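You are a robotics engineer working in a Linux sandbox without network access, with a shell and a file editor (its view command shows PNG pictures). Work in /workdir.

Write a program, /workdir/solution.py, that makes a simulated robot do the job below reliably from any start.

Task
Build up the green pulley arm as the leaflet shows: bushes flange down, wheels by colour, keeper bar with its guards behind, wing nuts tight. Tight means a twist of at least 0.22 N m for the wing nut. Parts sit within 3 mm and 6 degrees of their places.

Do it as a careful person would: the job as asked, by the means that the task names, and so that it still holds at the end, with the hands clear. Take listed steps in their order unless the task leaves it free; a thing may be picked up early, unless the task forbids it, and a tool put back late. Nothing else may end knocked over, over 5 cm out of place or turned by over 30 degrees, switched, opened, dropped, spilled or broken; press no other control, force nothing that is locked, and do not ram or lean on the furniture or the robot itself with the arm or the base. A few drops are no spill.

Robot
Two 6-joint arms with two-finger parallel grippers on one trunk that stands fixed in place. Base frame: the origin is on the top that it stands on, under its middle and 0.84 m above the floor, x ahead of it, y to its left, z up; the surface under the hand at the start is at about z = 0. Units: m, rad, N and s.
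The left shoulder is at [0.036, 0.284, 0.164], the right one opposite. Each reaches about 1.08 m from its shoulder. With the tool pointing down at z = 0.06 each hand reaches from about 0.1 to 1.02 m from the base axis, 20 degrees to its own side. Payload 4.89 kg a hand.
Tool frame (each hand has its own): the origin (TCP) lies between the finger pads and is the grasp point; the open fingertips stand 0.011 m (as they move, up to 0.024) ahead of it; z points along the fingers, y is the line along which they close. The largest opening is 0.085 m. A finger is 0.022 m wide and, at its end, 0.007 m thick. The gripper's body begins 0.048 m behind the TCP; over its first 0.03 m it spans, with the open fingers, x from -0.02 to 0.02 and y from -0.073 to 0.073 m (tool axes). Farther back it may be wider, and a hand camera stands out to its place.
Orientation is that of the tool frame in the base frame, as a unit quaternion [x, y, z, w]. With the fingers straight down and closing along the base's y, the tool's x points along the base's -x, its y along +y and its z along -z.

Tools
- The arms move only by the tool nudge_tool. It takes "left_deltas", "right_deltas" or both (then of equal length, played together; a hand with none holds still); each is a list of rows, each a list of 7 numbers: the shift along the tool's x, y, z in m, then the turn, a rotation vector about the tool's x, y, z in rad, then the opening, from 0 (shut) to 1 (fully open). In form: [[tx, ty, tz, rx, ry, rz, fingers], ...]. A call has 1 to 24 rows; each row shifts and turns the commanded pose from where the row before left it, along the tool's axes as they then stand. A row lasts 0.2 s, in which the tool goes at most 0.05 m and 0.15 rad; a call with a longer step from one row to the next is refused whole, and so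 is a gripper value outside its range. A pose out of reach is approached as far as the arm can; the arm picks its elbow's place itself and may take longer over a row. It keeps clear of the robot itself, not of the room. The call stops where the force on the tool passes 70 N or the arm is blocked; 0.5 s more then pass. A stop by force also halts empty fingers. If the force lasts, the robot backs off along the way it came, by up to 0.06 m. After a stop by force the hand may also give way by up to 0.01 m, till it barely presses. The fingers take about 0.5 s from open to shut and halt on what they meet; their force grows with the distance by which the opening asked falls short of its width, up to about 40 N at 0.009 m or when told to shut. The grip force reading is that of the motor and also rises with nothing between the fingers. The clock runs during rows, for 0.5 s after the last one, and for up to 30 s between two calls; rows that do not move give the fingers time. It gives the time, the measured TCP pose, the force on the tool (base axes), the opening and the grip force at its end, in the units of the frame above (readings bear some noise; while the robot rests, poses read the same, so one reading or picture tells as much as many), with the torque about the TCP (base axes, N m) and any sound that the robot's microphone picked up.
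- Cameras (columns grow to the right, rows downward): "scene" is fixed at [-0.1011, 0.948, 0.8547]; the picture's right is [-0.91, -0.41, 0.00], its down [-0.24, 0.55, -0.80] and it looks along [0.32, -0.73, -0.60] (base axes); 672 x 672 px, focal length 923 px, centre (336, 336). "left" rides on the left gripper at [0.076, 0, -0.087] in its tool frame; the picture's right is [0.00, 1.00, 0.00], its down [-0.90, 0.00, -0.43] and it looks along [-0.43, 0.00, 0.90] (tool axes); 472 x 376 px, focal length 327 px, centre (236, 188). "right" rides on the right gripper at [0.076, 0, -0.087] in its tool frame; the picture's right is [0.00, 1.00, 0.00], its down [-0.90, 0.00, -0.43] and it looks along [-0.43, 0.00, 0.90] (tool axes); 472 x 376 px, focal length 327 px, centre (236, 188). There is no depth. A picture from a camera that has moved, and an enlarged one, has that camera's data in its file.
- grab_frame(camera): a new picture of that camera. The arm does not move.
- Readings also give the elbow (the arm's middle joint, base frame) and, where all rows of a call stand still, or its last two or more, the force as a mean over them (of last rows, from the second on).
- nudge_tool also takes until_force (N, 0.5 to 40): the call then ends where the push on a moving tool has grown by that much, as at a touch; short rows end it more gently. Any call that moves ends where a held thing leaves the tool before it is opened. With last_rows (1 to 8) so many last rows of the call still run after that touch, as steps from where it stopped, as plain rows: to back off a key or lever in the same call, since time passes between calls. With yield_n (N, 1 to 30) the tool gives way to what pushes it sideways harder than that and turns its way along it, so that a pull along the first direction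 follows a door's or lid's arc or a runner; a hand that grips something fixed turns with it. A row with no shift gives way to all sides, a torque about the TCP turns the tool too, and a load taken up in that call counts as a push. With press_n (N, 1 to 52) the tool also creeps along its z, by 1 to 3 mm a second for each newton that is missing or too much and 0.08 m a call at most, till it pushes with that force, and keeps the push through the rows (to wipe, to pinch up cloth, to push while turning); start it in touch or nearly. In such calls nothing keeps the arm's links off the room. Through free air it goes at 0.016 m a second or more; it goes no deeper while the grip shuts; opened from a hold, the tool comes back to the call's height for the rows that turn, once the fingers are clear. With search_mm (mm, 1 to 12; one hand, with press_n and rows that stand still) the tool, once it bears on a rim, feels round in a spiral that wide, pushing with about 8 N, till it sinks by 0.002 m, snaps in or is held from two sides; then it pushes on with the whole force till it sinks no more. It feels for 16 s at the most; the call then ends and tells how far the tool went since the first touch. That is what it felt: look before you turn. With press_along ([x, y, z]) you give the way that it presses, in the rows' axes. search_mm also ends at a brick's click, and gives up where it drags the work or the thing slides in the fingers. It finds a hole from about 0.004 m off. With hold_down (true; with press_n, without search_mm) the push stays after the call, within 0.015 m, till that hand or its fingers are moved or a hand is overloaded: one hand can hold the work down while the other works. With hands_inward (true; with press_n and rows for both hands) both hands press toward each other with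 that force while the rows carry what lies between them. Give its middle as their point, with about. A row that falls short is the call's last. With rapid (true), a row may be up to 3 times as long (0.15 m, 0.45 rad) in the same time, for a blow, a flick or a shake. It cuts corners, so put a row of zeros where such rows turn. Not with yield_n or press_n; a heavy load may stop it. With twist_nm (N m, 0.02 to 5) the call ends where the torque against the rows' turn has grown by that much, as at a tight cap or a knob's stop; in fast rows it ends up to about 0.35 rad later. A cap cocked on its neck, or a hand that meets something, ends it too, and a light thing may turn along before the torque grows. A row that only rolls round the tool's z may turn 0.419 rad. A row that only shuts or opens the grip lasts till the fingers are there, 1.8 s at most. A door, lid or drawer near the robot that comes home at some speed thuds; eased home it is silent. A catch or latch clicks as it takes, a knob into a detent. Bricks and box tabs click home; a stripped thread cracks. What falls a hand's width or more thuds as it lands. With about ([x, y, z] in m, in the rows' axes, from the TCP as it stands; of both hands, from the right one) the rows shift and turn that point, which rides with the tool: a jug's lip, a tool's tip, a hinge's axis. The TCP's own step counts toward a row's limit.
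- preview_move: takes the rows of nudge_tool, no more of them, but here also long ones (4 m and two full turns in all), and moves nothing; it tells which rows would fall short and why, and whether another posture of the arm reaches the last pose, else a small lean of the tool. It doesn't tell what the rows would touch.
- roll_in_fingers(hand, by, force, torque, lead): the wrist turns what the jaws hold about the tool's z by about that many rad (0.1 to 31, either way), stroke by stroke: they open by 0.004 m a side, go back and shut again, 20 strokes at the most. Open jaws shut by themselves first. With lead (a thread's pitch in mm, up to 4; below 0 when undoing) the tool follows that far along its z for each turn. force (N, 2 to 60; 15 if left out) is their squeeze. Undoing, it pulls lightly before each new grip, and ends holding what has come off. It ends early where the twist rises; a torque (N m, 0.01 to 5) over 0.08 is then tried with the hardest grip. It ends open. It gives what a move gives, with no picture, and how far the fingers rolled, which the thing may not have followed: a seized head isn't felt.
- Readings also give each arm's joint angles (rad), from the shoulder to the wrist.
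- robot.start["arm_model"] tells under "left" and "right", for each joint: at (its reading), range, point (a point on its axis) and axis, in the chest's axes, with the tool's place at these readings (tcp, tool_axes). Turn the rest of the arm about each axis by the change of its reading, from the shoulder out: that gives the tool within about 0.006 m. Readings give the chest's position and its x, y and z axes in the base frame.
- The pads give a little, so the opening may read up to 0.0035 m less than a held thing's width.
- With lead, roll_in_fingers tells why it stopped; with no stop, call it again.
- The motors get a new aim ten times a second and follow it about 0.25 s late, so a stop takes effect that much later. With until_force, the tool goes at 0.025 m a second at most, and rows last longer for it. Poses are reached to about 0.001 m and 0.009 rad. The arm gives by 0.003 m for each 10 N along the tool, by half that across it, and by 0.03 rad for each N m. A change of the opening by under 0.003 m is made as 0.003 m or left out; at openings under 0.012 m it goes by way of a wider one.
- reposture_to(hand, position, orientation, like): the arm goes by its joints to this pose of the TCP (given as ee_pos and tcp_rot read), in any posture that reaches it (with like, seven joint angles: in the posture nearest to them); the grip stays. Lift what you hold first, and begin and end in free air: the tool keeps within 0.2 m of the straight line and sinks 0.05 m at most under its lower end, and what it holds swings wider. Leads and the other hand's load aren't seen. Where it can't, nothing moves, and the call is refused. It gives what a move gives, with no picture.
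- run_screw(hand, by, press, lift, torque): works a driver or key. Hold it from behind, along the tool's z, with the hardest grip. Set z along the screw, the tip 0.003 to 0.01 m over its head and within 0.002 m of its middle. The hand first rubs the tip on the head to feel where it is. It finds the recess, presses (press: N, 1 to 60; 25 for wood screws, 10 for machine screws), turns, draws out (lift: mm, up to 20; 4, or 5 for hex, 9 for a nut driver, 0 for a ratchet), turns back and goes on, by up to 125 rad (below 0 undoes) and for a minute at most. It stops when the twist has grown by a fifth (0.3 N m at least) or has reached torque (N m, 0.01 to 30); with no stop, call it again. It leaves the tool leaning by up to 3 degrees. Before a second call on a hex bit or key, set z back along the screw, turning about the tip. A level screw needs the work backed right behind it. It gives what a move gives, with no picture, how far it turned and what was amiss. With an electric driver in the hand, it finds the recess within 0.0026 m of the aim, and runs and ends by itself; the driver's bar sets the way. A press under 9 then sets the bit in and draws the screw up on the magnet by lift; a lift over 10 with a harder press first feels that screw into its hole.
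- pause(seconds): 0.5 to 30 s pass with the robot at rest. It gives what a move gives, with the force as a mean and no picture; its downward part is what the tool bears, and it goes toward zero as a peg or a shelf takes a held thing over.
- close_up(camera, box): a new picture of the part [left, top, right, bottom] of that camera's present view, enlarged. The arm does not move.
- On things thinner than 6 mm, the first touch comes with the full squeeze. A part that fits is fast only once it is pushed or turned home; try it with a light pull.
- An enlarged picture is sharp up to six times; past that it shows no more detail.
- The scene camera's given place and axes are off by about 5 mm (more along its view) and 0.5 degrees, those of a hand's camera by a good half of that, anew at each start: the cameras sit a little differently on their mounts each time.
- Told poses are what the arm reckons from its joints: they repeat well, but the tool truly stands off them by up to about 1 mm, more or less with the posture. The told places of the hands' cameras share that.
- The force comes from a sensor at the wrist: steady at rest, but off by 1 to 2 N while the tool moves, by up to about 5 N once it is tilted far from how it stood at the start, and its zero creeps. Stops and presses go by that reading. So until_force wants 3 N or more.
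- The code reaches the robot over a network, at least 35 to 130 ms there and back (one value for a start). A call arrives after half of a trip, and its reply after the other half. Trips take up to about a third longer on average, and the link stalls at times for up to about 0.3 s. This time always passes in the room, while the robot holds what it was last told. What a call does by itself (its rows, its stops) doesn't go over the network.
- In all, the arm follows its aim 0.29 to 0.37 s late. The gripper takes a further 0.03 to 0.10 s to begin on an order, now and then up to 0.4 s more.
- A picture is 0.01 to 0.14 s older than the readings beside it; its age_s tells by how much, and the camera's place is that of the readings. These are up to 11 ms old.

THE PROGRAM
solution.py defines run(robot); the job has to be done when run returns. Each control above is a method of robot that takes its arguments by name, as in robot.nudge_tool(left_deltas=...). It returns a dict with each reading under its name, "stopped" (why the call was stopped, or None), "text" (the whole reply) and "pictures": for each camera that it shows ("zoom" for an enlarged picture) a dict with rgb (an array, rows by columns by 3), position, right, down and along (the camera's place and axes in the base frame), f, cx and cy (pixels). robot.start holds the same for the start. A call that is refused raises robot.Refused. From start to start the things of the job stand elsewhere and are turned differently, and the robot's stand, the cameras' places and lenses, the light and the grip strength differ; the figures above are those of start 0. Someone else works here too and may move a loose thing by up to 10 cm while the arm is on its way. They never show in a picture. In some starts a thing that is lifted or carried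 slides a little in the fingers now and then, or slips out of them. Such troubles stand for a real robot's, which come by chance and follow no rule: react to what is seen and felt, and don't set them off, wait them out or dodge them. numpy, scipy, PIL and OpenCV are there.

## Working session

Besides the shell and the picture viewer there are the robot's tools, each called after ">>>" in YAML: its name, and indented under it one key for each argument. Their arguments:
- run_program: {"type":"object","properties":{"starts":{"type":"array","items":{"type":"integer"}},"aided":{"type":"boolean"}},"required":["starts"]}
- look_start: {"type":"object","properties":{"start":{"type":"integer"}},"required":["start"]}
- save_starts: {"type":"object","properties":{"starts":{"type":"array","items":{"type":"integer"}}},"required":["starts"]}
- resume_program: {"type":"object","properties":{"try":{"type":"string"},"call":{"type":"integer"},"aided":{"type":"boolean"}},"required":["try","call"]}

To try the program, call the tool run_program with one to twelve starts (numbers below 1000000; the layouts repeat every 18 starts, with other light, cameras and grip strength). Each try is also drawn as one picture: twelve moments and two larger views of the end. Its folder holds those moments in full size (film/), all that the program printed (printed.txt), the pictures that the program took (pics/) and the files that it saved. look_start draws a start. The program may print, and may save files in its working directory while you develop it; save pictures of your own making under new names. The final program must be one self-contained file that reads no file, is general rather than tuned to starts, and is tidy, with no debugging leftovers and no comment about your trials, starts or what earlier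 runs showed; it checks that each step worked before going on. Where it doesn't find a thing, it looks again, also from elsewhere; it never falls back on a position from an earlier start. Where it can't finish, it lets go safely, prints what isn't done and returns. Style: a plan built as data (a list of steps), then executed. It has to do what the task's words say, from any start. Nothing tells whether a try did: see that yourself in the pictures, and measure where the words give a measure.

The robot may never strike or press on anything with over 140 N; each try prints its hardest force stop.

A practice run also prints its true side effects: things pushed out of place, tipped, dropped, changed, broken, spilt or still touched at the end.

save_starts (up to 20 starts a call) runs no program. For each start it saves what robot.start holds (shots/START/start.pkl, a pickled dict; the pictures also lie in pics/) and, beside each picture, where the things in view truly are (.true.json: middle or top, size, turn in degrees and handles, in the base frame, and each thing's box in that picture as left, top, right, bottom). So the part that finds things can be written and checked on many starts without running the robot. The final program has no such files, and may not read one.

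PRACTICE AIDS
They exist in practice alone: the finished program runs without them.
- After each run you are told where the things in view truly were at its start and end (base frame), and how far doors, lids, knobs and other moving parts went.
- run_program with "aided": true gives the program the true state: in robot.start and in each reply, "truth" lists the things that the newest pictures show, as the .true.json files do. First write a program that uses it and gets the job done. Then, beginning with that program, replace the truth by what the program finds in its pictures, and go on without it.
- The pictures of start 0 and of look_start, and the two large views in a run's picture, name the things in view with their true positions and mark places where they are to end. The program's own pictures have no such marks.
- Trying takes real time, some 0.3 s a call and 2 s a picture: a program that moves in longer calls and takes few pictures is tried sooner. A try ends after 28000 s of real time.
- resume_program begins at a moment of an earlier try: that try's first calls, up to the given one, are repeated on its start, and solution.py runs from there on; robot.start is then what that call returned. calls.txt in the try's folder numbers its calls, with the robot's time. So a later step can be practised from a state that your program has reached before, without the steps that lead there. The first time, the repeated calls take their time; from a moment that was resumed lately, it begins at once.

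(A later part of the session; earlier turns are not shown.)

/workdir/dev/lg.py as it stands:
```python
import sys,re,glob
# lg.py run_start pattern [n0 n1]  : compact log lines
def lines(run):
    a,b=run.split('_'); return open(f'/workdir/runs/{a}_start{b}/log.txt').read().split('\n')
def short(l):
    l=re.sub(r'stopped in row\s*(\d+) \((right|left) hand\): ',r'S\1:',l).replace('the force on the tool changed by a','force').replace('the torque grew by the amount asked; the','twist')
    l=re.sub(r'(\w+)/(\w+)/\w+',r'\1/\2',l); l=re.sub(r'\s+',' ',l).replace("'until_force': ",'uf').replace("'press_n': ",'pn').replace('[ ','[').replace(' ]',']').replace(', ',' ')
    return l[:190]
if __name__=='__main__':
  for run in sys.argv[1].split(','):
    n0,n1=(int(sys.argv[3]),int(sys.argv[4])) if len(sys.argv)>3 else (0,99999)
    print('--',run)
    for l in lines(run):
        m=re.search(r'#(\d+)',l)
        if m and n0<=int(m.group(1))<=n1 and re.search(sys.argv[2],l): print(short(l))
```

>>> run_program:
  starts: [56,67,72,73,75,80,83,86]
  aided: true

```text
start 56: the program ran to its end; ended at 1214 s after 810 calls; force stops 1, the hardest at 86 N; side effects: none; picture: runs/022_start56/film.png
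truly, at the start (base frame, m): green pulley arm middle [0.232, 0.055, 0.043], turned -90.0 degrees; brass bush middle [0.348, 0.29, 0.015], turned -90.0 degrees; red pulley wheel middle [0.43, -0.091, 0.012], turned -90.0 degrees; brass bush middle [0.348, 0.24, 0.015], turned -90.0 degrees; yellow pulley wheel middle [0.43, 0.283, 0.012], turned -90.0 degrees; brass bush middle [0.433, 0.14, 0.015], turned -90.0 degrees; white pulley wheel middle [0.43, -0.173, 0.012], turned -90.0 degrees; brass bush middle [0.433, 0.085, 0.015], turned -90.0 degrees; blue pulley wheel middle [0.43, 0.201, 0.012], turned -90.0 degrees; black keeper bar middle [0.356, 0.055, 0.018], turned -90.0 degrees; wing nut middle [0.433, 0.025, 0.015], turned 180.0 degrees; wing nut middle [0.433, -0.033, 0.015], turned 180.0 degrees; wing nut middle [0.348, -0.123, 0.015], turned 180.0 degrees; wing nut middle [0.346, -0.197, 0.013], turned 29.0 degrees; stud press lever middle [0.456, 0.46, 0.322], turned to -0.0 degrees (shut 0.0, open 38.0); spray bottle trigger middle [0.65, 0.233, 0.225], turned to -0.0 degrees (shut 0.0, open 20.0)
truly, at the end (base frame, m): green pulley arm middle [0.206, 0.052, 0.043], turned -97.0 degrees; red pulley wheel middle [0.217, 0.14, 0.035], turned -127.0 degrees; yellow pulley wheel middle [0.206, 0.06, 0.035], turned -68.0 degrees; white pulley wheel middle [0.196, -0.019, 0.035], turned -63.0 degrees; blue pulley wheel middle [0.186, -0.099, 0.035], turned -100.0 degrees; black keeper bar middle [0.213, 0.019, 0.043], turned -97.0 degrees; wing nut middle [0.217, 0.139, 0.07], turned 154.0 degrees; wing nut middle [0.207, 0.06, 0.07], turned 162.0 degrees; wing nut middle [0.186, -0.099, 0.07], turned 158.0 degrees; wing nut middle [0.196, -0.019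, 0.07], turned -43.0 degrees; pulley arm leaflet middle [0.606, -0.025, 0.133], turned -90.0 degrees; long beige tray middle [0.387, 0.058, 0.011], turned -89.0 degrees; bag sealer arm middle [0.48, -0.408, 0.159], turned to -0.0 degrees (shut 0.0, open 24.0); hand wash bottle middle [0.621, -0.297, 0.094], turned 100.0 degrees
truly, parts that move: stud press lever turns from 0 (shut) to 38 (open) degrees: -0 at the start, -0 to -0 on the way, -0 at the end; spray bottle trigger turns from 0 (shut) to 20 (open) degrees: -0 at the start, -0 to -0 on the way, -0 at the end; bag sealer arm turns from 0 (shut) to 24 (open) degrees: -0 at the start, -0 to -0 on the way, -0 at the end
[93s #75] fit the bush on stud 2: the bush is no longer in the fingers
[197s #156] fit the bush on stud 4: the bush is no longer in the fingers
[243s #185] fit the bush on stud 4: the fingers did not close on the bush
[462s #326] fit the wheel on stud 2: the wheel is no longer in the fingers
[594s #428] fit the wheel on stud 4: the wheel is no longer in the fingers
[676s #490] fit the keeper bar: the keeper bar is no longer in the fingers
[785s #566] screw the wing nut tight on stud 2: the wing nut is no longer in the fingers
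[994s #692] screw the wing nut tight on stud 4: the wing nut is no longer in the fingers
[1018s #707] screw the wing nut tight on stud 4: the right hand did not get through: stopped in row 2 (right hand): the force on the tool p
time 1214.2 cpu 71

start 67: the program ran to its end; ended at 1375 s after 1216 calls; force stops 0; side effects: none; picture: runs/022_start67/film.png
truly, at the start (base frame, m): green pulley arm middle [0.182, 0.006, 0.043], turned -90.0 degrees; brass bush middle [0.298, 0.24, 0.015], turned -90.0 degrees; red pulley wheel middle [0.38, -0.141, 0.012], turned -90.0 degrees; brass bush middle [0.298, 0.19, 0.015], turned -90.0 degrees; yellow pulley wheel middle [0.38, 0.233, 0.012], turned -90.0 degrees; brass bush middle [0.383, 0.09, 0.015], turned -90.0 degrees; white pulley wheel middle [0.385, -0.242, 0.012], turned 73.0 degrees; brass bush middle [0.383, 0.035, 0.015], turned -90.0 degrees; blue pulley wheel middle [0.38, 0.151, 0.012], turned -90.0 degrees; black keeper bar middle [0.306, 0.005, 0.018], turned -90.0 degrees; wing nut middle [0.383, -0.025, 0.015], turned -180.0 degrees; wing nut middle [0.383, -0.083, 0.015], turned -180.0 degrees; wing nut middle [0.298, -0.173, 0.015], turned -180.0 degrees; wing nut middle [0.298, -0.231, 0.015], turned -180.0 degrees; lid middle [0.655, -0.343, 0.17], turned 107.0 degrees; spray bottle trigger middle [0.6, 0.184, 0.225], turned to -0.0 degrees (shut 0.0, open 20.0)
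truly, at the end (base frame, m): green pulley arm middle [0.18, 0.005, 0.043], turned -90.0 degrees; brass bush middle [0.18, 0.092, 0.035], turned -62.0 degrees; red pulley wheel middle [0.18, 0.093, 0.035], turned -121.0 degrees; brass bush middle [0.291, 0.085, 0.04], turned -77.0 degrees; yellow pulley wheel middle [0.22, 0.012, 0.021], turned -68.0 degrees; brass bush middle [0.18, 0.013, 0.035], turned -96.0 degrees; white pulley wheel middle [0.18, -0.067, 0.035], turned 132.0 degrees; brass bush middle [0.18, -0.067, 0.035], turned -91.0 degrees; blue pulley wheel middle [0.301, -0.007, 0.037], turned -88.0 degrees; black keeper bar middle [0.31, 0.006, 0.018], turned -87.0 degrees; wing nut middle [0.22, -0.155, 0.007], turned -22.0 degrees; wing nut middle [0.18, 0.093, 0.07], turned 172.0 degrees; wing nut middle [0.18, -0.067, 0.07], turned 163.0 degrees; wing nut middle [0.18, 0.013, 0.07], turned -170.0 degrees; pulley arm leaflet middle [0.555, -0.078, 0.133], turned -90.0 degrees; lid middle [0.556, -0.343, 0.18], turned 95.0 degrees
truly, parts that move: spray bottle trigger turns from 0 (shut) to 20 (open) degrees: -0 at the start, -0 to -0 on the way, -0 at the end; stud press lever turns from 0 (shut) to 38 (open) degrees: -0 at the start, -0 to -0 on the way, -0 at the end; bag sealer arm turns from 0 (shut) to 24 (open) degrees: -0 at the start, -0 to -0 on the way, -0 at the end
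[51s #42] fit the bush on stud 1: the bush is no longer where it was
[103s #82] fit the bush on stud 2: the bush is no longer in the fingers
[187s #149] fit the bush on stud 4: the bush is no longer in the fingers
[222s #181] fit the bush on stud 4: no loose bush was found
[260s #213] fit the bush on stud 4: no loose bush was found
[298s #245] fit the bush on stud 4: no loose bush was found
[298s #245] FAILED fit the bush on stud 4
[379s #309] fit the wheel on stud 2: the wheel is no longer in the fingers
[403s #363] fit the wheel on stud 2: no loose yellow wheel was found
[429s #416] fit the wheel on stud 2: no loose yellow wheel was found
[455s #469] fit the wheel on stud 2: no loose yellow wheel was found
[455s #469] FAILED fit the wheel on stud 2
[471s #481] fit the wheel on stud 3: the fingers met something on their way down to the wheel
[552s #544] fit the wheel on stud 4: the wheel is no longer in the fingers
[582s #591] fit the wheel on stud 4: no loose blue wheel was found
[615s #637] fit the wheel on stud 4: no loose blue wheel was found
[648s #682] fit the wheel on stud 4: no loose blue wheel was found
[648s #682] FAILED fit the wheel on stud 4
[664s #694] fit the keeper bar: the keeper bar was not found
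[682s #708] fit the keeper bar: the keeper bar was not found
[701s #722] fit the keeper bar: the keeper bar was not found
[720s #736] fit the keeper bar: the keeper bar was not found
[720s #736] FAILED fit the keeper bar
[744s #756] screw the wing nut tight on stud 1: the wing nut is no longer in the fingers
[805s #798] screw the wing nut tight on stud 2: the wing nut is no longer in the fingers
[980s #901] screw the wing nut tight on stud 4: the wing nut is no longer in the fingers
[1110s #1007] screw the wing nut tight on stud 4: no loose wing nut was found
[1234s #1117] screw the wing nut tight on stud 4: no loose wing nut was found
[1356s #1215] screw the wing nut tight on stud 4: no loose wing nut was found
[1356s #1215] FAILED screw the wing nut tight on stud 4
time 1375.0 cpu 448

start 72: the program ran to its end; ended at 1573 s after 1128 calls; force stops 1, the hardest at 85 N; side effects: none; picture: runs/022_start72/film.png
truly, at the start (base frame, m): green pulley arm middle [0.232, 0.005, 0.043], turned -90.0 degrees; brass bush middle [0.347, 0.25, 0.015], turned -90.0 degrees; red pulley wheel middle [0.428, -0.131, 0.012], turned -90.0 degrees; brass bush middle [0.347, 0.2, 0.015], turned -90.0 degrees; yellow pulley wheel middle [0.429, 0.243, 0.012], turned -90.0 degrees; brass bush middle [0.431, 0.1, 0.015], turned -90.0 degrees; white pulley wheel middle [0.424, -0.204, 0.012], turned -100.0 degrees; brass bush middle [0.431, 0.045, 0.015], turned -90.0 degrees; blue pulley wheel middle [0.429, 0.161, 0.012], turned -90.0 degrees; black keeper bar middle [0.354, 0.015, 0.018], turned -90.0 degrees; wing nut middle [0.431, -0.015, 0.015], turned 180.0 degrees; wing nut middle [0.431, -0.073, 0.015], turned 180.0 degrees; wing nut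 middle [0.346, -0.163, 0.015], turned 180.0 degrees; wing nut middle [0.346, -0.221, 0.015], turned 180.0 degrees; lid middle [0.614, -0.346, 0.18], turned 105.0 degrees; spray bottle trigger middle [0.65, 0.183, 0.225], turned to -0.0 degrees (shut 0.0, open 20.0)
truly, at the end (base frame, m): green pulley arm middle [0.228, 0.004, 0.043], turned -90.0 degrees; brass bush middle [0.228, -0.069, 0.035], turned -81.0 degrees; red pulley wheel middle [0.228, 0.091, 0.035], turned -119.0 degrees; yellow pulley wheel middle [0.228, 0.012, 0.035], turned -85.0 degrees; white pulley wheel middle [0.228, -0.069, 0.035], turned -98.0 degrees; brass bush middle [0.323, -0.034, 0.013], turned -45.0 degrees; blue pulley wheel middle [0.287, -0.037, 0.02], turned -72.0 degrees; black keeper bar middle [0.395, 0.004, 0.016], turned -129.0 degrees; wing nut middle [0.417, -0.078, 0.011], turned 12.0 degrees; wing nut middle [0.228, 0.092, 0.07], turned 147.0 degrees; wing nut middle [0.338, -0.142, 0.011], turned -123.0 degrees; wing nut middle [0.228, 0.012, 0.07], turned 142.0 degrees; pulley arm leaflet middle [0.605, -0.078, 0.133], turned -90.0 degrees; long beige tray middle [0.394, 0.012, 0.011], turned -89.0 degrees; spray bottle trigger middle [0.65, 0.183, 0.225], turned to -0.0 degrees (shut 0.0, open 20.0)
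truly, parts that move: spray bottle trigger turns from 0 (shut) to 20 (open) degrees: -0 at the start, -0 to -0 on the way, -0 at the end; stud press lever turns from 0 (shut) to 38 (open) degrees: -0 at the start, -0 to -0 on the way, -0 at the end; stud press ram slides from 0 (shut) to 46 (open) mm: -0 at the start, -0 to -0 on the way, -0 at the end; bag sealer arm turns from 0 (shut) to 24 (open) degrees: -0 at the start, -0 to -0 on the way, -0 at the end
[112s #84] fit the bush on stud 2: the bush is no longer in the fingers
[239s #176] fit the bush on stud 4: the fingers did not close on the bush
[266s #193] fit the bush on stud 4: the right hand did not get through: stopped in row 2 (right hand): the force on the tool p
[320s #224] fit the bush on stud 4: the fingers did not close on the bush
[349s #244] fit the bush on stud 4: the fingers did not close on the bush
[352s #246] FAILED fit the bush on stud 4
[376s #259] fit the wheel on stud 1: the wheel is no longer in the fingers
[453s #320] fit the wheel on stud 2: the wheel is no longer in the fingers
[466s #333] fit the wheel on stud 2: the wheel is no longer where it was
[596s #432] fit the wheel on stud 4: the wheel is no longer in the fingers
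[622s #477] fit the wheel on stud 4: no loose blue wheel was found
[649s #521] fit the wheel on stud 4: no loose blue wheel was found
[678s #565] fit the wheel on stud 4: no loose blue wheel was found
[678s #565] FAILED fit the wheel on stud 4
[727s #585] fit the keeper bar: the keeper bar was not found
[777s #607] fit the keeper bar: the keeper bar was not found
[827s #629] fit the keeper bar: the keeper bar was not found
[878s #651] fit the keeper bar: the keeper bar was not found
[878s #651] FAILED fit the keeper bar
[904s #672] screw the wing nut tight on stud 1: the wing nut is no longer in the fingers
[970s #715] screw the wing nut tight on stud 2: the wing nut is no longer in the fingers
[1068s #778] screw the wing nut tight on stud 3: the stud was not found
[1132s #817] screw the wing nut tight on stud 3: the stud was not found
[1199s #859] screw the wing nut tight on stud 3: the stud was not found
[1257s #899] screw the wing nut tight on stud 3: the stud was not found
[1271s #904] FAILED screw the wing nut tight on stud 3
[1295s #920] screw the wing nut tight on stud 4: the wing nut is no longer in the fingers
[1382s #995] screw the wing nut tight on stud 4: no loose wing nut was found
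[1469s #1064] screw the wing nut tight on stud 4: no loose wing nut was found
[1562s #1127] screw the wing nut tight on stud 4: no loose wing nut was found
[1562s #1127] FAILED screw the wing nut tight on stud 4
time 1572.8 cpu 380

start 73: the program ran to its end; ended at 1474 s after 1088 calls; force stops 0; side effects: none; picture: runs/022_start73/film.png
truly, at the start (base frame, m): green pulley arm middle [0.232, 0.055, 0.043], turned -90.0 degrees; red pulley wheel middle [0.43, -0.091, 0.012], turned -90.0 degrees; brass bush middle [0.348, 0.24, 0.015], turned -90.0 degrees; brass bush middle [0.433, 0.14, 0.015], turned -90.0 degrees; white pulley wheel middle [0.43, -0.173, 0.012], turned -90.0 degrees; brass bush middle [0.433, 0.085, 0.015], turned -90.0 degrees; blue pulley wheel middle [0.43, 0.201, 0.012], turned -90.0 degrees; black keeper bar middle [0.356, 0.055, 0.018], turned -90.0 degrees; wing nut middle [0.433, 0.025, 0.015], turned 180.0 degrees; wing nut middle [0.433, -0.033, 0.015], turned 180.0 degrees; wing nut middle [0.334, -0.136, 0.013], turned 148.0 degrees; wing nut middle [0.348, -0.181, 0.015], turned 180.0 degrees; lid middle [0.573, -0.306, 0.18], turned 92.0 degrees; lid middle [0.727, -0.318, 0.17], turned 84.0 degrees; spray bottle middle [0.65, 0.27, 0.135], turned 90.0 degrees; hand wash bottle middle [0.573, -0.306, 0.094], turned 92.0 degrees
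truly, at the end (base frame, m): green pulley arm middle [0.23, 0.055, 0.043], turned -90.0 degrees; red pulley wheel middle [0.231, 0.142, 0.035], turned -120.0 degrees; yellow pulley wheel middle [0.383, 0.232, 0.012], turned -81.0 degrees; brass bush middle [0.23, 0.062, 0.035], turned -90.0 degrees; white pulley wheel middle [0.231, -0.017, 0.035], turned -60.0 degrees; brass bush middle [0.229, -0.098, 0.035], turned -91.0 degrees; blue pulley wheel middle [0.272, -0.099, 0.021], turned -34.0 degrees; black keeper bar middle [0.243, 0.102, 0.062], turned -91.0 degrees; wing nut middle [0.27, -0.09, 0.038], turned -54.0 degrees; wing nut middle [0.231, 0.06, 0.077], turned 173.0 degrees; wing nut middle [0.341, -0.133, 0.011], turned 137.0 degrees; wing nut middle [0.23, -0.018, 0.07], turned 163.0 degrees; lid middle [0.573, -0.306, 0.18], turned 92.0 degrees; long beige tray middle [0.39, 0.055, 0.011], turned -90.0 degrees; bag sealer arm middle [0.48, -0.408, 0.159], turned to -0.0 degrees (shut 0.0, open 24.0); pulley arm leaflet middle [0.647, -0.028, 0.133], turned -92.0 degrees
truly, parts that move: bag sealer arm turns from 0 (shut) to 24 (open) degrees: -0 at the start, -0 to -0 on the way, -0 at the end
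[94s #74] fit the bush on stud 2: the bush is no longer in the fingers
[200s #155] fit the bush on stud 4: the bush is no longer in the fingers
[311s #237] fit the wheel on stud 2: the wheel is no longer in the fingers
[335s #282] fit the wheel on stud 2: no loose yellow wheel was found
[360s #327] fit the wheel on stud 2: no loose yellow wheel was found
[385s #371] fit the wheel on stud 2: no loose yellow wheel was found
[385s #371] FAILED fit the wheel on stud 2
[456s #425] fit the wheel on stud 4: the fingers did not close on the wheel
[476s #440] fit the wheel on stud 4: the fingers met something on their way down to the wheel
[513s #468] fit the wheel on stud 4: the wheel is no longer in the fingers
[534s #498] fit the wheel on stud 4: no loose blue wheel was found
[534s #498] FAILED fit the wheel on stud 4
[555s #512] fit the keeper bar: the keeper bar is no longer in the fingers
[662s #575] fit the keeper bar: the keeper bar is not home
[686s #594] fit the keeper bar: the keeper bar is not home
[709s #613] fit the keeper bar: the keeper bar is not home
[709s #613] FAILED fit the keeper bar
[769s #647] screw the wing nut tight on stud 1: the stud was not found
[842s #680] screw the wing nut tight on stud 1: the stud was not found
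[880s #699] screw the wing nut tight on stud 1: the fingers did not close on the wing nut
[951s #730] screw the wing nut tight on stud 1: the stud was not found
[966s #735] FAILED screw the wing nut tight on stud 1
[1035s #767] screw the wing nut tight on stud 2: the wing nut is no longer in the fingers
[1166s #849] screw the wing nut tight on stud 4: the wing nut is no longer in the fingers
[1249s #929] screw the wing nut tight on stud 4: no loose wing nut was found
[1342s #1009] screw the wing nut tight on stud 4: no loose wing nut was found
[1454s #1087] screw the wing nut tight on stud 4: no loose wing nut was found
[1454s #1087] FAILED screw the wing nut tight on stud 4
time 1474.2 cpu 419

start 75: the program ran to its end; ended at 835 s after 653 calls; force stops 0; side effects: none; picture: runs/022_start75/film.png
truly, at the start (base frame, m): green pulley arm middle [0.232, 0.055, 0.043], turned -90.0 degrees; brass bush middle [0.348, 0.29, 0.015], turned -90.0 degrees; red pulley wheel middle [0.43, -0.091, 0.012], turned -90.0 degrees; brass bush middle [0.348, 0.24, 0.015], turned -90.0 degrees; yellow pulley wheel middle [0.43, 0.283, 0.012], turned -90.0 degrees; brass bush middle [0.433, 0.14, 0.015], turned -90.0 degrees; white pulley wheel middle [0.43, -0.173, 0.012], turned -90.0 degrees; brass bush middle [0.433, 0.085, 0.015], turned -90.0 degrees; blue pulley wheel middle [0.43, 0.201, 0.012], turned -90.0 degrees; black keeper bar middle [0.356, 0.055, 0.018], turned -90.0 degrees; wing nut middle [0.433, 0.025, 0.015], turned 180.0 degrees; wing nut middle [0.433, -0.033, 0.015], turned 180.0 degrees; wing nut middle [0.348, -0.123, 0.015], turned 180.0 degrees; wing nut middle [0.348, -0.181, 0.015], turned 180.0 degrees; spray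 bottle trigger middle [0.65, 0.233, 0.225], turned to -0.0 degrees (shut 0.0, open 20.0); lid middle [0.63, -0.295, 0.18], turned 94.0 degrees
truly, at the end (base frame, m): green pulley arm middle [0.229, 0.055, 0.043], turned -90.0 degrees; brass bush middle [0.229, -0.017, 0.035], turned -75.0 degrees; red pulley wheel middle [0.229, 0.143, 0.035], turned -120.0 degrees; brass bush middle [0.229, 0.143, 0.035], turned -90.0 degrees; yellow pulley wheel middle [0.281, 0.127, 0.017], turned -68.0 degrees; brass bush middle [0.229, 0.063, 0.035], turned -136.0 degrees; white pulley wheel middle [0.23, -0.017, 0.035], turned -57.0 degrees; brass bush middle [0.229, -0.097, 0.035], turned -107.0 degrees; blue pulley wheel middle [0.229, -0.097, 0.035], turned -86.0 degrees; black keeper bar middle [0.28, 0.013, 0.029], turned -82.0 degrees; wing nut middle [0.229, 0.143, 0.07], turned -161.0 degrees; wing nut middle [0.229, 0.063, 0.07], turned 172.0 degrees; wing nut middle [0.228, -0.097, 0.07], turned 178.0 degrees; wing nut middle [0.229, -0.017, 0.07], turned -174.0 degrees; pulley arm leaflet middle [0.605, -0.028, 0.133], turned -90.0 degrees; lid middle [0.63, -0.295, 0.18], turned 94.0 degrees
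truly, parts that move: spray bottle trigger turns from 0 (shut) to 20 (open) degrees: -0 at the start, -0 to -0 on the way, -0 at the end; bag sealer arm turns from 0 (shut) to 24 (open) degrees: -0 at the start, -0 to -0 on the way, -0 at the end
[95s #72] fit the bush on stud 2: the bush is no longer in the fingers
[188s #140] fit the bush on stud 4: the bush is no longer in the fingers
[302s #222] fit the wheel on stud 2: the wheel is no longer in the fingers
[318s #241] fit the wheel on stud 2: the wheel is no longer where it was
[344s #285] fit the wheel on stud 2: no loose yellow wheel was found
[368s #327] fit the wheel on stud 2: no loose yellow wheel was found
[368s #327] FAILED fit the wheel on stud 2
[446s #385] fit the wheel on stud 4: the wheel is no longer in the fingers
[544s #457] fit the keeper bar: the keeper bar is no longer in the fingers
[564s #472] fit the keeper bar: the keeper bar was not found
[584s #486] fit the keeper bar: the keeper bar was not found
[601s #500] fit the keeper bar: the keeper bar was not found
[601s #500] FAILED fit the keeper bar
[672s #547] screw the wing nut tight on stud 2: the wing nut is no longer in the fingers
[782s #618] screw the wing nut tight on stud 4: the wing nut is no longer in the fingers
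time 834.7 cpu 39

start 80: the program ran to its end; ended at 1176 s after 928 calls; force stops 0; side effects: none; picture: runs/022_start80/film.png
truly, at the start (base frame, m): green pulley arm middle [0.182, 0.005, 0.043], turned -90.0 degrees; brass bush middle [0.298, 0.24, 0.015], turned -90.0 degrees; red pulley wheel middle [0.38, -0.141, 0.012], turned -90.0 degrees; brass bush middle [0.298, 0.19, 0.015], turned -90.0 degrees; yellow pulley wheel middle [0.38, 0.233, 0.012], turned -90.0 degrees; brass bush middle [0.383, 0.09, 0.015], turned -90.0 degrees; white pulley wheel middle [0.38, -0.223, 0.012], turned -90.0 degrees; brass bush middle [0.383, 0.035, 0.015], turned -90.0 degrees; blue pulley wheel middle [0.38, 0.151, 0.012], turned -90.0 degrees; black keeper bar middle [0.306, 0.005, 0.018], turned -90.0 degrees; wing nut middle [0.383, -0.025, 0.015], turned 180.0 degrees; wing nut middle [0.383, -0.083, 0.015], turned 180.0 degrees; wing nut middle [0.298, -0.173, 0.015], turned 180.0 degrees; wing nut middle [0.309, -0.235, 0.013], turned -126.0 degrees; spray bottle trigger middle [0.6, 0.183, 0.225], turned to -0.0 degrees (shut 0.0, open 20.0); lid middle [0.527, -0.343, 0.18], turned 95.0 degrees
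truly, at the end (base frame, m): green pulley arm middle [0.181, 0.005, 0.043], turned -90.0 degrees; red pulley wheel middle [0.179, 0.093, 0.035], turned -119.0 degrees; yellow pulley wheel middle [0.18, 0.014, 0.035], turned -75.0 degrees; white pulley wheel middle [0.18, -0.067, 0.035], turned -119.0 degrees; blue pulley wheel middle [0.231, -0.081, 0.016], turned -89.0 degrees; black keeper bar middle [0.191, -0.026, 0.043], turned -90.0 degrees; wing nut middle [0.18, 0.093, 0.07], turned -163.0 degrees; wing nut middle [0.181, 0.013, 0.07], turned 148.0 degrees; wing nut middle [0.181, -0.067, 0.07], turned 141.0 degrees; wing nut middle [0.324, -0.224, 0.011], turned -69.0 degrees; pulley arm leaflet middle [0.555, -0.078, 0.133], turned -90.0 degrees; lid middle [0.527, -0.343, 0.18], turned 95.0 degrees; long beige tray middle [0.339, 0.004, 0.011], turned -90.0 degrees; spray bottle trigger middle [0.6, 0.183, 0.225], turned to -0.0 degrees (shut 0.0, open 20.0); hand wash bottle middle [0.527, -0.343, 0.094], turned 95.0 degrees; bag sealer arm middle [0.43, -0.458, 0.159], turned to -0.0 degrees (shut 0.0, open 24.0)
truly, parts that move: spray bottle trigger turns from 0 (shut) to 20 (open) degrees: -0 at the start, -0 to -0 on the way, -0 at the end; stud press lever turns from 0 (shut) to 38 (open) degrees: -0 at the start, -0 to -0 on the way, -0 at the end; bag sealer arm turns from 0 (shut) to 24 (open) degrees: -0 at the start, -0 to -0 on the way, -0 at the end
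[96s #74] fit the bush on stud 2: the bush is no longer in the fingers
[197s #155] fit the bush on stud 4: the bush is not home
[302s #233] fit the wheel on stud 2: the wheel is no longer in the fingers
[424s #327] fit the wheel on stud 4: the wheel is no longer in the fingers
[448s #369] fit the wheel on stud 4: no loose blue wheel was found
[474s #406] fit the wheel on stud 4: no loose blue wheel was found
[499s #447] fit the wheel on stud 4: no loose blue wheel was found
[499s #447] FAILED fit the wheel on stud 4
[521s #461] fit the keeper bar: the keeper bar is no longer in the fingers
[632s #536] screw the wing nut tight on stud 2: the wing nut is no longer in the fingers
[712s #588] screw the wing nut tight on stud 3: the fingers did not close on the wing nut
[800s #645] screw the wing nut tight on stud 4: the fingers did not close on the wing nut
[962s #769] screw the wing nut tight on stud 4: no loose wing nut was found
[1076s #849] screw the wing nut tight on stud 4: no loose wing nut was found
[1162s #927] screw the wing nut tight on stud 4: no loose wing nut was found
[1162s #927] FAILED screw the wing nut tight on stud 4
time 1176.0 cpu 311

start 83: the program ran to its end; ended at 1056 s after 859 calls; force stops 1, the hardest at 70 N; side effects: none; picture: runs/022_start83/film.png
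truly, at the start (base frame, m): green pulley arm middle [0.232, -0.044, 0.043], turned -90.0 degrees; brass bush middle [0.348, 0.19, 0.015], turned -90.0 degrees; red pulley wheel middle [0.43, -0.191, 0.012], turned -90.0 degrees; brass bush middle [0.348, 0.14, 0.015], turned -90.0 degrees; yellow pulley wheel middle [0.43, 0.183, 0.012], turned -90.0 degrees; brass bush middle [0.433, 0.04, 0.015], turned -90.0 degrees; white pulley wheel middle [0.43, -0.273, 0.012], turned -90.0 degrees; brass bush middle [0.433, -0.015, 0.015], turned -90.0 degrees; blue pulley wheel middle [0.43, 0.101, 0.012], turned -90.0 degrees; black keeper bar middle [0.356, -0.045, 0.018], turned -90.0 degrees; wing nut middle [0.433, -0.075, 0.015], turned -180.0 degrees; wing nut middle [0.433, -0.133, 0.015], turned -180.0 degrees; wing nut middle [0.348, -0.223, 0.015], turned -180.0 degrees; wing nut middle [0.348, -0.281, 0.015], turned -180.0 degrees; spray bottle trigger middle [0.65, 0.134, 0.225], turned to -0.0 degrees (shut 0.0, open 20.0); lid middle [0.61, -0.403, 0.18], turned 98.0 degrees
truly, at the end (base frame, m): green pulley arm middle [0.228, -0.044, 0.043], turned -89.0 degrees; red pulley wheel middle [0.227, 0.044, 0.035], turned -114.0 degrees; yellow pulley wheel middle [0.351, 0.138, 0.012], turned -91.0 degrees; white pulley wheel middle [0.229, -0.117, 0.035], turned -60.0 degrees; brass bush middle [0.435, -0.096, 0.013], turned 87.0 degrees; blue pulley wheel middle [0.282, -0.147, 0.017], turned -83.0 degrees; black keeper bar middle [0.239, -0.076, 0.043], turned -89.0 degrees; wing nut middle [0.23, -0.196, 0.07], turned 137.0 degrees; wing nut middle [0.227, 0.044, 0.07], turned 167.0 degrees; wing nut middle [0.229, -0.116, 0.07], turned 131.0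 degrees; wing nut middle [0.228, -0.036, 0.07], turned 153.0 degrees; long beige tray middle [0.388, -0.041, 0.011], turned -90.0 degrees; pulley arm leaflet middle [0.605, -0.128, 0.133], turned -90.0 degrees; spray bottle trigger middle [0.65, 0.134, 0.225], turned to -0.0 degrees (shut 0.0, open 20.0)
truly, parts that move: spray bottle trigger turns from 0 (shut) to 20 (open) degrees: -0 at the start, -0 to -0 on the way, -0 at the end; bag sealer arm turns from 0 (shut) to 24 (open) degrees: -0 at the start, -0 to -0 on the way, -0 at the end; stud press ram slides from 0 (shut) to 46 (open) mm: -0 at the start, -0 to -0 on the way, -0 at the end
[38s #29] calibrate the camera: the views of the wheel do not agree
[138s #102] fit the bush on stud 2: the bush is no longer in the fingers
[230s #170] fit the bush on stud 4: the bush is no longer in the fingers
[269s #204] fit the bush on stud 4: no loose bush was found
[303s #234] fit the bush on stud 4: no loose bush was found
[339s #264] fit the bush on stud 4: no loose bush was found
[339s #264] FAILED fit the bush on stud 4
[418s #319] fit the wheel on stud 2: the wheel is no longer in the fingers
[441s #359] fit the wheel on stud 2: the wheel is no longer where it was
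[469s #409] fit the wheel on stud 2: no loose yellow wheel was found
[495s #449] fit the wheel on stud 2: the wheel is no longer where it was
[496s #450] FAILED fit the wheel on stud 2
[573s #508] fit the wheel on stud 4: the wheel is no longer in the fingers
[590s #527] fit the wheel on stud 4: the wheel is no longer where it was
[608s #546] fit the wheel on stud 4: the wheel is no longer where it was
[627s #565] fit the wheel on stud 4: the wheel is no longer where it was
[628s #566] FAILED fit the wheel on stud 4
[652s #580] fit the keeper bar: the keeper bar is no longer in the fingers
[719s #631] screw the wing nut tight on stud 1: the fingers did not close on the wing nut
[786s #674] screw the wing nut tight on stud 2: the wing nut is no longer in the fingers
[905s #753] screw the wing nut tight on stud 4: the fingers did not close on the wing nut
[938s #779] screw the wing nut tight on stud 4: the fingers did not close on the wing nut
[1004s #825] screw the wing nut tight on stud 4: the wing nut is no longer in the fingers
time 1056.0 cpu 64

start 86: the program ran to its end; ended at 1071 s after 883 calls; force stops 7, the hardest at 77 N; side effects: none; picture: runs/022_start86/film.png
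truly, at the start (base frame, m): green pulley arm middle [0.232, 0.105, 0.043], turned -90.0 degrees; brass bush middle [0.348, 0.34, 0.015], turned -90.0 degrees; red pulley wheel middle [0.442, -0.043, 0.012], turned 164.0 degrees; brass bush middle [0.348, 0.29, 0.015], turned -90.0 degrees; yellow pulley wheel middle [0.43, 0.333, 0.012], turned -90.0 degrees; brass bush middle [0.433, 0.19, 0.015], turned -90.0 degrees; white pulley wheel middle [0.43, -0.123, 0.012], turned -90.0 degrees; brass bush middle [0.433, 0.135, 0.015], turned -90.0 degrees; blue pulley wheel middle [0.43, 0.251, 0.012], turned -90.0 degrees; black keeper bar middle [0.356, 0.105, 0.018], turned -90.0 degrees; wing nut middle [0.433, 0.075, 0.015], turned -180.0 degrees; wing nut middle [0.433, 0.017, 0.015], turned -180.0 degrees; wing nut middle [0.348, -0.073, 0.015], turned 180.0 degrees; wing nut middle [0.369, -0.124, 0.012], turned 19.0 degrees; spray bottle trigger middle [0.65, 0.283, 0.225], turned to -0.0 degrees (shut 0.0, open 20.0); lid middle [0.628, -0.244, 0.18], turned 105.0 degrees
truly, at the end (base frame, m): green pulley arm middle [0.231, 0.108, 0.043], turned -89.0 degrees; brass bush middle [0.231, 0.036, 0.035], turned -92.0 degrees; red pulley wheel middle [0.229, 0.196, 0.035], turned 177.0 degrees; brass bush middle [0.229, 0.196, 0.035], turned -93.0 degrees; yellow pulley wheel middle [0.281, 0.162, 0.017], turned -110.0 degrees; brass bush middle [0.231, 0.116, 0.035], turned -90.0 degrees; white pulley wheel middle [0.231, 0.036, 0.035], turned -62.0 degrees; brass bush middle [0.369, 0.118, 0.015], turned 14.0 degrees; blue pulley wheel middle [0.282, -0.047, 0.017], turned -90.0 degrees; black keeper bar middle [0.356, 0.105, 0.018], turned -90.0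 degrees; wing nut middle [0.268, 0.22, 0.008], turned -106.0 degrees; wing nut middle [0.23, 0.196, 0.07], turned -128.0 degrees; wing nut middle [0.277, 0.08, 0.008], turned 31.0 degrees; wing nut middle [0.231, 0.116, 0.07], turned -7.0 degrees; bag sealer arm middle [0.48, -0.358, 0.159], turned to -0.0 degrees (shut 0.0, open 24.0); pulley arm leaflet middle [0.605, 0.022, 0.133], turned -90.0 degrees
truly, parts that move: spray bottle trigger turns from 0 (shut) to 20 (open) degrees: -0 at the start, -0 to -0 on the way, -0 at the end; bag sealer arm turns from 0 (shut) to 24 (open) degrees: -0 at the start, -0 to -0 on the way, -0 at the end; stud press lever turns from 0 (shut) to 38 (open) degrees: -0 at the start, -0 to -0 on the way, -0 at the end
ED fit the bush on stud 4
[256s #193] fit the wheel on stud 1: the wheel is no longer in the fingers
[331s #251] fit the wheel on stud 2: the wheel is no longer in the fingers
[366s #304] fit the wheel on stud 2: the wheel is no longer where it was
[401s #357] fit the wheel on stud 2: the wheel is no longer where it was
[436s #410] fit the wheel on stud 2: the wheel is no longer where it was
[437s #411] FAILED fit the wheel on stud 2
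[524s #480] fit the wheel on stud 4: the wheel is no longer in the fingers
[541s #498] fit the wheel on stud 4: the wheel is no longer where it was
[568s #538] fit the wheel on stud 4: no loose blue wheel was found
[595s #577] fit the wheel on stud 4: no loose blue wheel was found
[595s #577] FAILED fit the wheel on stud 4
[611s #587] fit the keeper bar: the fingers met something on their way down to the keeper bar
[631s #600] fit the keeper bar: the fingers met something on their way down to the keeper bar
[652s #613] fit the keeper bar: the fingers met something on their way down to the keeper bar
[672s #626] fit the keeper bar: the fingers met something on their way down to the keeper bar
[674s #627] FAILED fit the keeper bar
[699s #646] screw the wing nut tight on stud 1: the wing nut is no longer in the fingers
[791s #703] screw the wing nut tight on stud 2: the wing nut is no longer in the fingers
[919s #782] screw the wing nut tight on stud 3: the fingers did not close on the wing nut
[932s #791] screw the wing nut tight on stud 3: the right hand did not get through: stopped in row 2 (right hand): the force on the tool p
[970s #817] screw the wing nut tight on stud 3: the right hand did not get through: stopped in row 2 (right hand): the force on the tool p
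[982s #825] screw the wing nut tight on stud 3: the right hand did not get through: stopped in row 2 (right hand): the force on the tool p
[982s #825] FAILED screw the wing nut tight on stud 3
[995s #833] screw the wing nut tight on stud 4: the right hand did not get through: stopped in row 2 (right hand): the force on the tool p
[1011s #843] screw the wing nut tight on stud 4: the right hand did not get through: stopped in row 2 (right hand): the force on the tool p
[1028s #853] screw the wing nut tight on stud 4: the right hand did not get through: stopped in row 2 (right hand): the force on the tool p
[1066s #880] screw the wing nut tight on stud 4: the fingers did not close on the wing nut
[1068s #882] FAILED screw the wing nut tight on stud 4
time 1070.9 cpu 92
```

```bash
cd /workdir; python3 dev/lg.py 022_56 '^(?!.*survey)' 694 708 | cut -c1-150; python3 dev/lg.py 022_72 '^(?!.*survey)(?!.*align)' 158 194 | cut -c1-150
```

```text
-- 022_56
 996.5 #694 _dsend/move p [266.8 -97.2 125.1] ln [-0. -0.2] yw -0.1 j 0.65 F [0.1 -0.4 0.0] Tz -0.02 w 16.0 
 996.5 #695 FIT seen_on_stud/resume NUT 0.13 [226. -97. 54.1] tilt 0.6 hd 60.1
 999.4 #696 _dsend/move p [361.5 20.8 449.6] ln [0. 12.7] yw -0.1 j 0.64 F [0.3 0.1 0.0] Tz -0.03 w 84.8 
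1005.2 #700 _dsend/move p [320.2 12.5 125.5] ln [-0.2 0.2] yw 0.0 j 0.76 F [-0.1 0.0 0.6] Tz 0.01 w 33.9 
1005.2 #701 FIT recognise/find_part NUT 0.23 [296.2 14.1 2.6] tilt 0.0 hd 82.8
1005.2 #701 FIT recognise/find_part NUT 0.78 [275.6 21.8 9.7] tilt 88.4 hd 29.2
1012.0 #702 _dsend/move p [284.5 5.6 124.7] ln [2.8 -7.8] yw 119.0 j -1.24 F [0.5 0.1 0.4] Tz 0.01 w 45.1 
1013.1 #703 _dsend/move p [281.4 5.4 68.4] ln [2.1 -7.6] yw 119.1 j -1.24 F [-2.3 -3.6 19.1] Tz 0.03 w 46.7 
1014.9 #704 _dsend/move p [281.8 5.3 67.8] ln [1.7 -6.4] yw 118.9 j -1.24 F [-2.3 -5.4 38.6] Tz 0.07 w 48.0 
1016.0 #705 _dsend/move p [283.7 6.2 67.5] ln [1.9 -7.1] yw 119.0 j -1.24 F [-6.4 -13.5 63.4] Tz 0.31 w 49.9 
1016.9 #706 _dsend/move p [285.6 7. 66.5] ln [1.4 -6.5] yw 119.2 j -1.24 F [1.8 0.7 1.5] Tz 0.0 w 60.8 S2:the force on the tool passed its limit at 86
1017.8 #707 _dsend/move p [284. 6. 68.4] ln [2.9 -8.2] yw 118.8 j -1.24 F [0.2 -0.4 0.0] Tz 0.0 w 44.8 
1017.8 #707 !! screw the wing nut tight on stud 4: the right hand did not get through: S2:the force on the tool p
1018.9 #708 _dsend/move p [282.9 6. 124.9] ln [2.9 -8.2] yw 118.8 j -1.24 F [0.7 -0.2 -0.2] Tz -0.01 w 44.8 
1018.9 #708 == STEP screw the wing nut tight on stud 4
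-- 022_72
 213.7 #158 _dsend/move p [326.9 -20.9 54.5] ln [-10.7 5.2] yw -115.6 j 2.77 F [-0.3 -1.6 7.0] Tz -0.04 w 20.0 
 222.1 #164 _dsend/feel {uf4} p [324.9 -19.2 44.4] ln [-10.4 5.3] yw -115.4 j 2.76 F [0.4 0.5 6.9] Tz 0.06 w 28.4 S3:forces much as 
 223.8 #165 _dsend/move p [324.5 -18.4 46.9] ln [-10.1 5.3] yw -115.4 j 2.76 F [-1.5 2.4 8.9] Tz -0.01 w 25.6 
 225.6 #166 _dsend/move p [324.6 -19.4 121.8] ln [-10.6 5.5] yw -115.3 j 2.76 F [0.3 0.2 0.1] Tz -0.02 w 31.2 
 228.9 #167 _dsend/move p [322.9 -28.2 124.6] ln [0.3 -0.1] yw -25.9 j 1.14 F [0.0 0.5 0.2] Tz -0.01 w 31.2 
 230.0 #168 _dsend/move p [323.2 -28. 72.] ln [-0.1 0.1] yw -25.9 j 1.14 F [-0.3 0.4 0.2] Tz 0.0 w 31.2 
 237.2 #174 _dsend/feel {uf4} p [322.5 -28.5 52.7] ln [-0.1 -0.3] yw -25.7 j 1.14 F [0.2 0.0 0.7] Tz 0.0 w 31.2 S5:forces much as 
 238.2 #175 _dsend/move p [322.3 -28.6 53.5] ln [-0.1 -0.3] yw -25.7 j 1.14 F [0.2 0.2 0.1] Tz -0.01 w 31.2 
 239.3 #176 _dsend/set_jaws p [322.3 -28.6 53.5] ln [-0.1 -0.3] yw -25.7 j 1.14 F [0.2 0.1 -0.1] Tz -0.01 w 0.0 
 239.3 #176 !! fit the bush on stud 4: the fingers did not close on the bush
 240.4 #177 _dsend/set_jaws p [322.2 -28.6 53.5] ln [-0.1 -0.3] yw -25.7 j 1.14 F [0.1 0.4 -0.2] Tz -0.01 w 16.0 
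 241.5 #178 _dsend/move p [322.4 -28.5 125.5] ln [-0.1 -0.3] yw -25.7 j 1.14 F [0.0 0.2 -0.6] Tz -0.01 w 16.0 
 241.5 #178 == STEP fit the bush on stud 4
 243.5 #179 _dsend/move p [271.6 -146.8 124.9] ln [0. -0.1] yw 0.0 j 0.52 F [0.1 0.2 0.6] Tz -0.01 w 16.0 
 243.5 #180 FIT seen_on_stud/resume BUSH 0.11 [231.9 -145.2 30.6] tilt 0.2 hd 0.1
 246.5 #181 _dsend/move p [360.5 19.1 449.3] ln [0.2 12.7] yw -0.0 j 0.64 F [0.5 0.0 -0.7] Tz -0.02 w 85.2 
 249.8 #184 _dsend/move p [348.2 -38.6 125.9] ln [-0.1 0.1] yw 0.1 j 0.64 F [0.0 0.1 0.3] Tz 0.01 w 30.4 
 249.8 #185 FIT recognise/find_part BUSH 0.15 [306.7 -21.6 2.6] tilt 0.0 hd -0.4
 249.8 #185 FIT recognise/find_part BUSH 0.66 [305.3 -36.2 14.3] tilt 101.8 hd 123.3
 256.0 #186 _dsend/move p [323.8 -29.6 125.] ln [-5.6 8.3] yw 173.0 j -2.34 F [0.6 0.5 -0.3] Tz -0.02 w 19.6 
 257.7 #187 _dsend/move p [318.9 -27.8 124.6] ln [-6.6 9.4] yw -151.0 j -2.96 F [0.7 0.1 0.1] Tz -0.02 w 19.6 
 258.8 #188 _dsend/move p [320.4 -25.3 54.6] ln [-6.8 10.1] yw -151.0 j -2.96 F [-2.0 -0.3 7.2] Tz -0.01 w 19.6 
 265.6 #193 !! fit the bush on stud 4: the right hand did not get through: S2:the force on the tool p
 266.7 #194 _dsend/move p [322.2 -25.1 123.9] ln [-6.6 9.3] yw -151.0 j -2.96 F [0.5 0.1 0.0] Tz -0.03 w 20.0 
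 266.7 #194 == STEP fit the bush on stud 4
```

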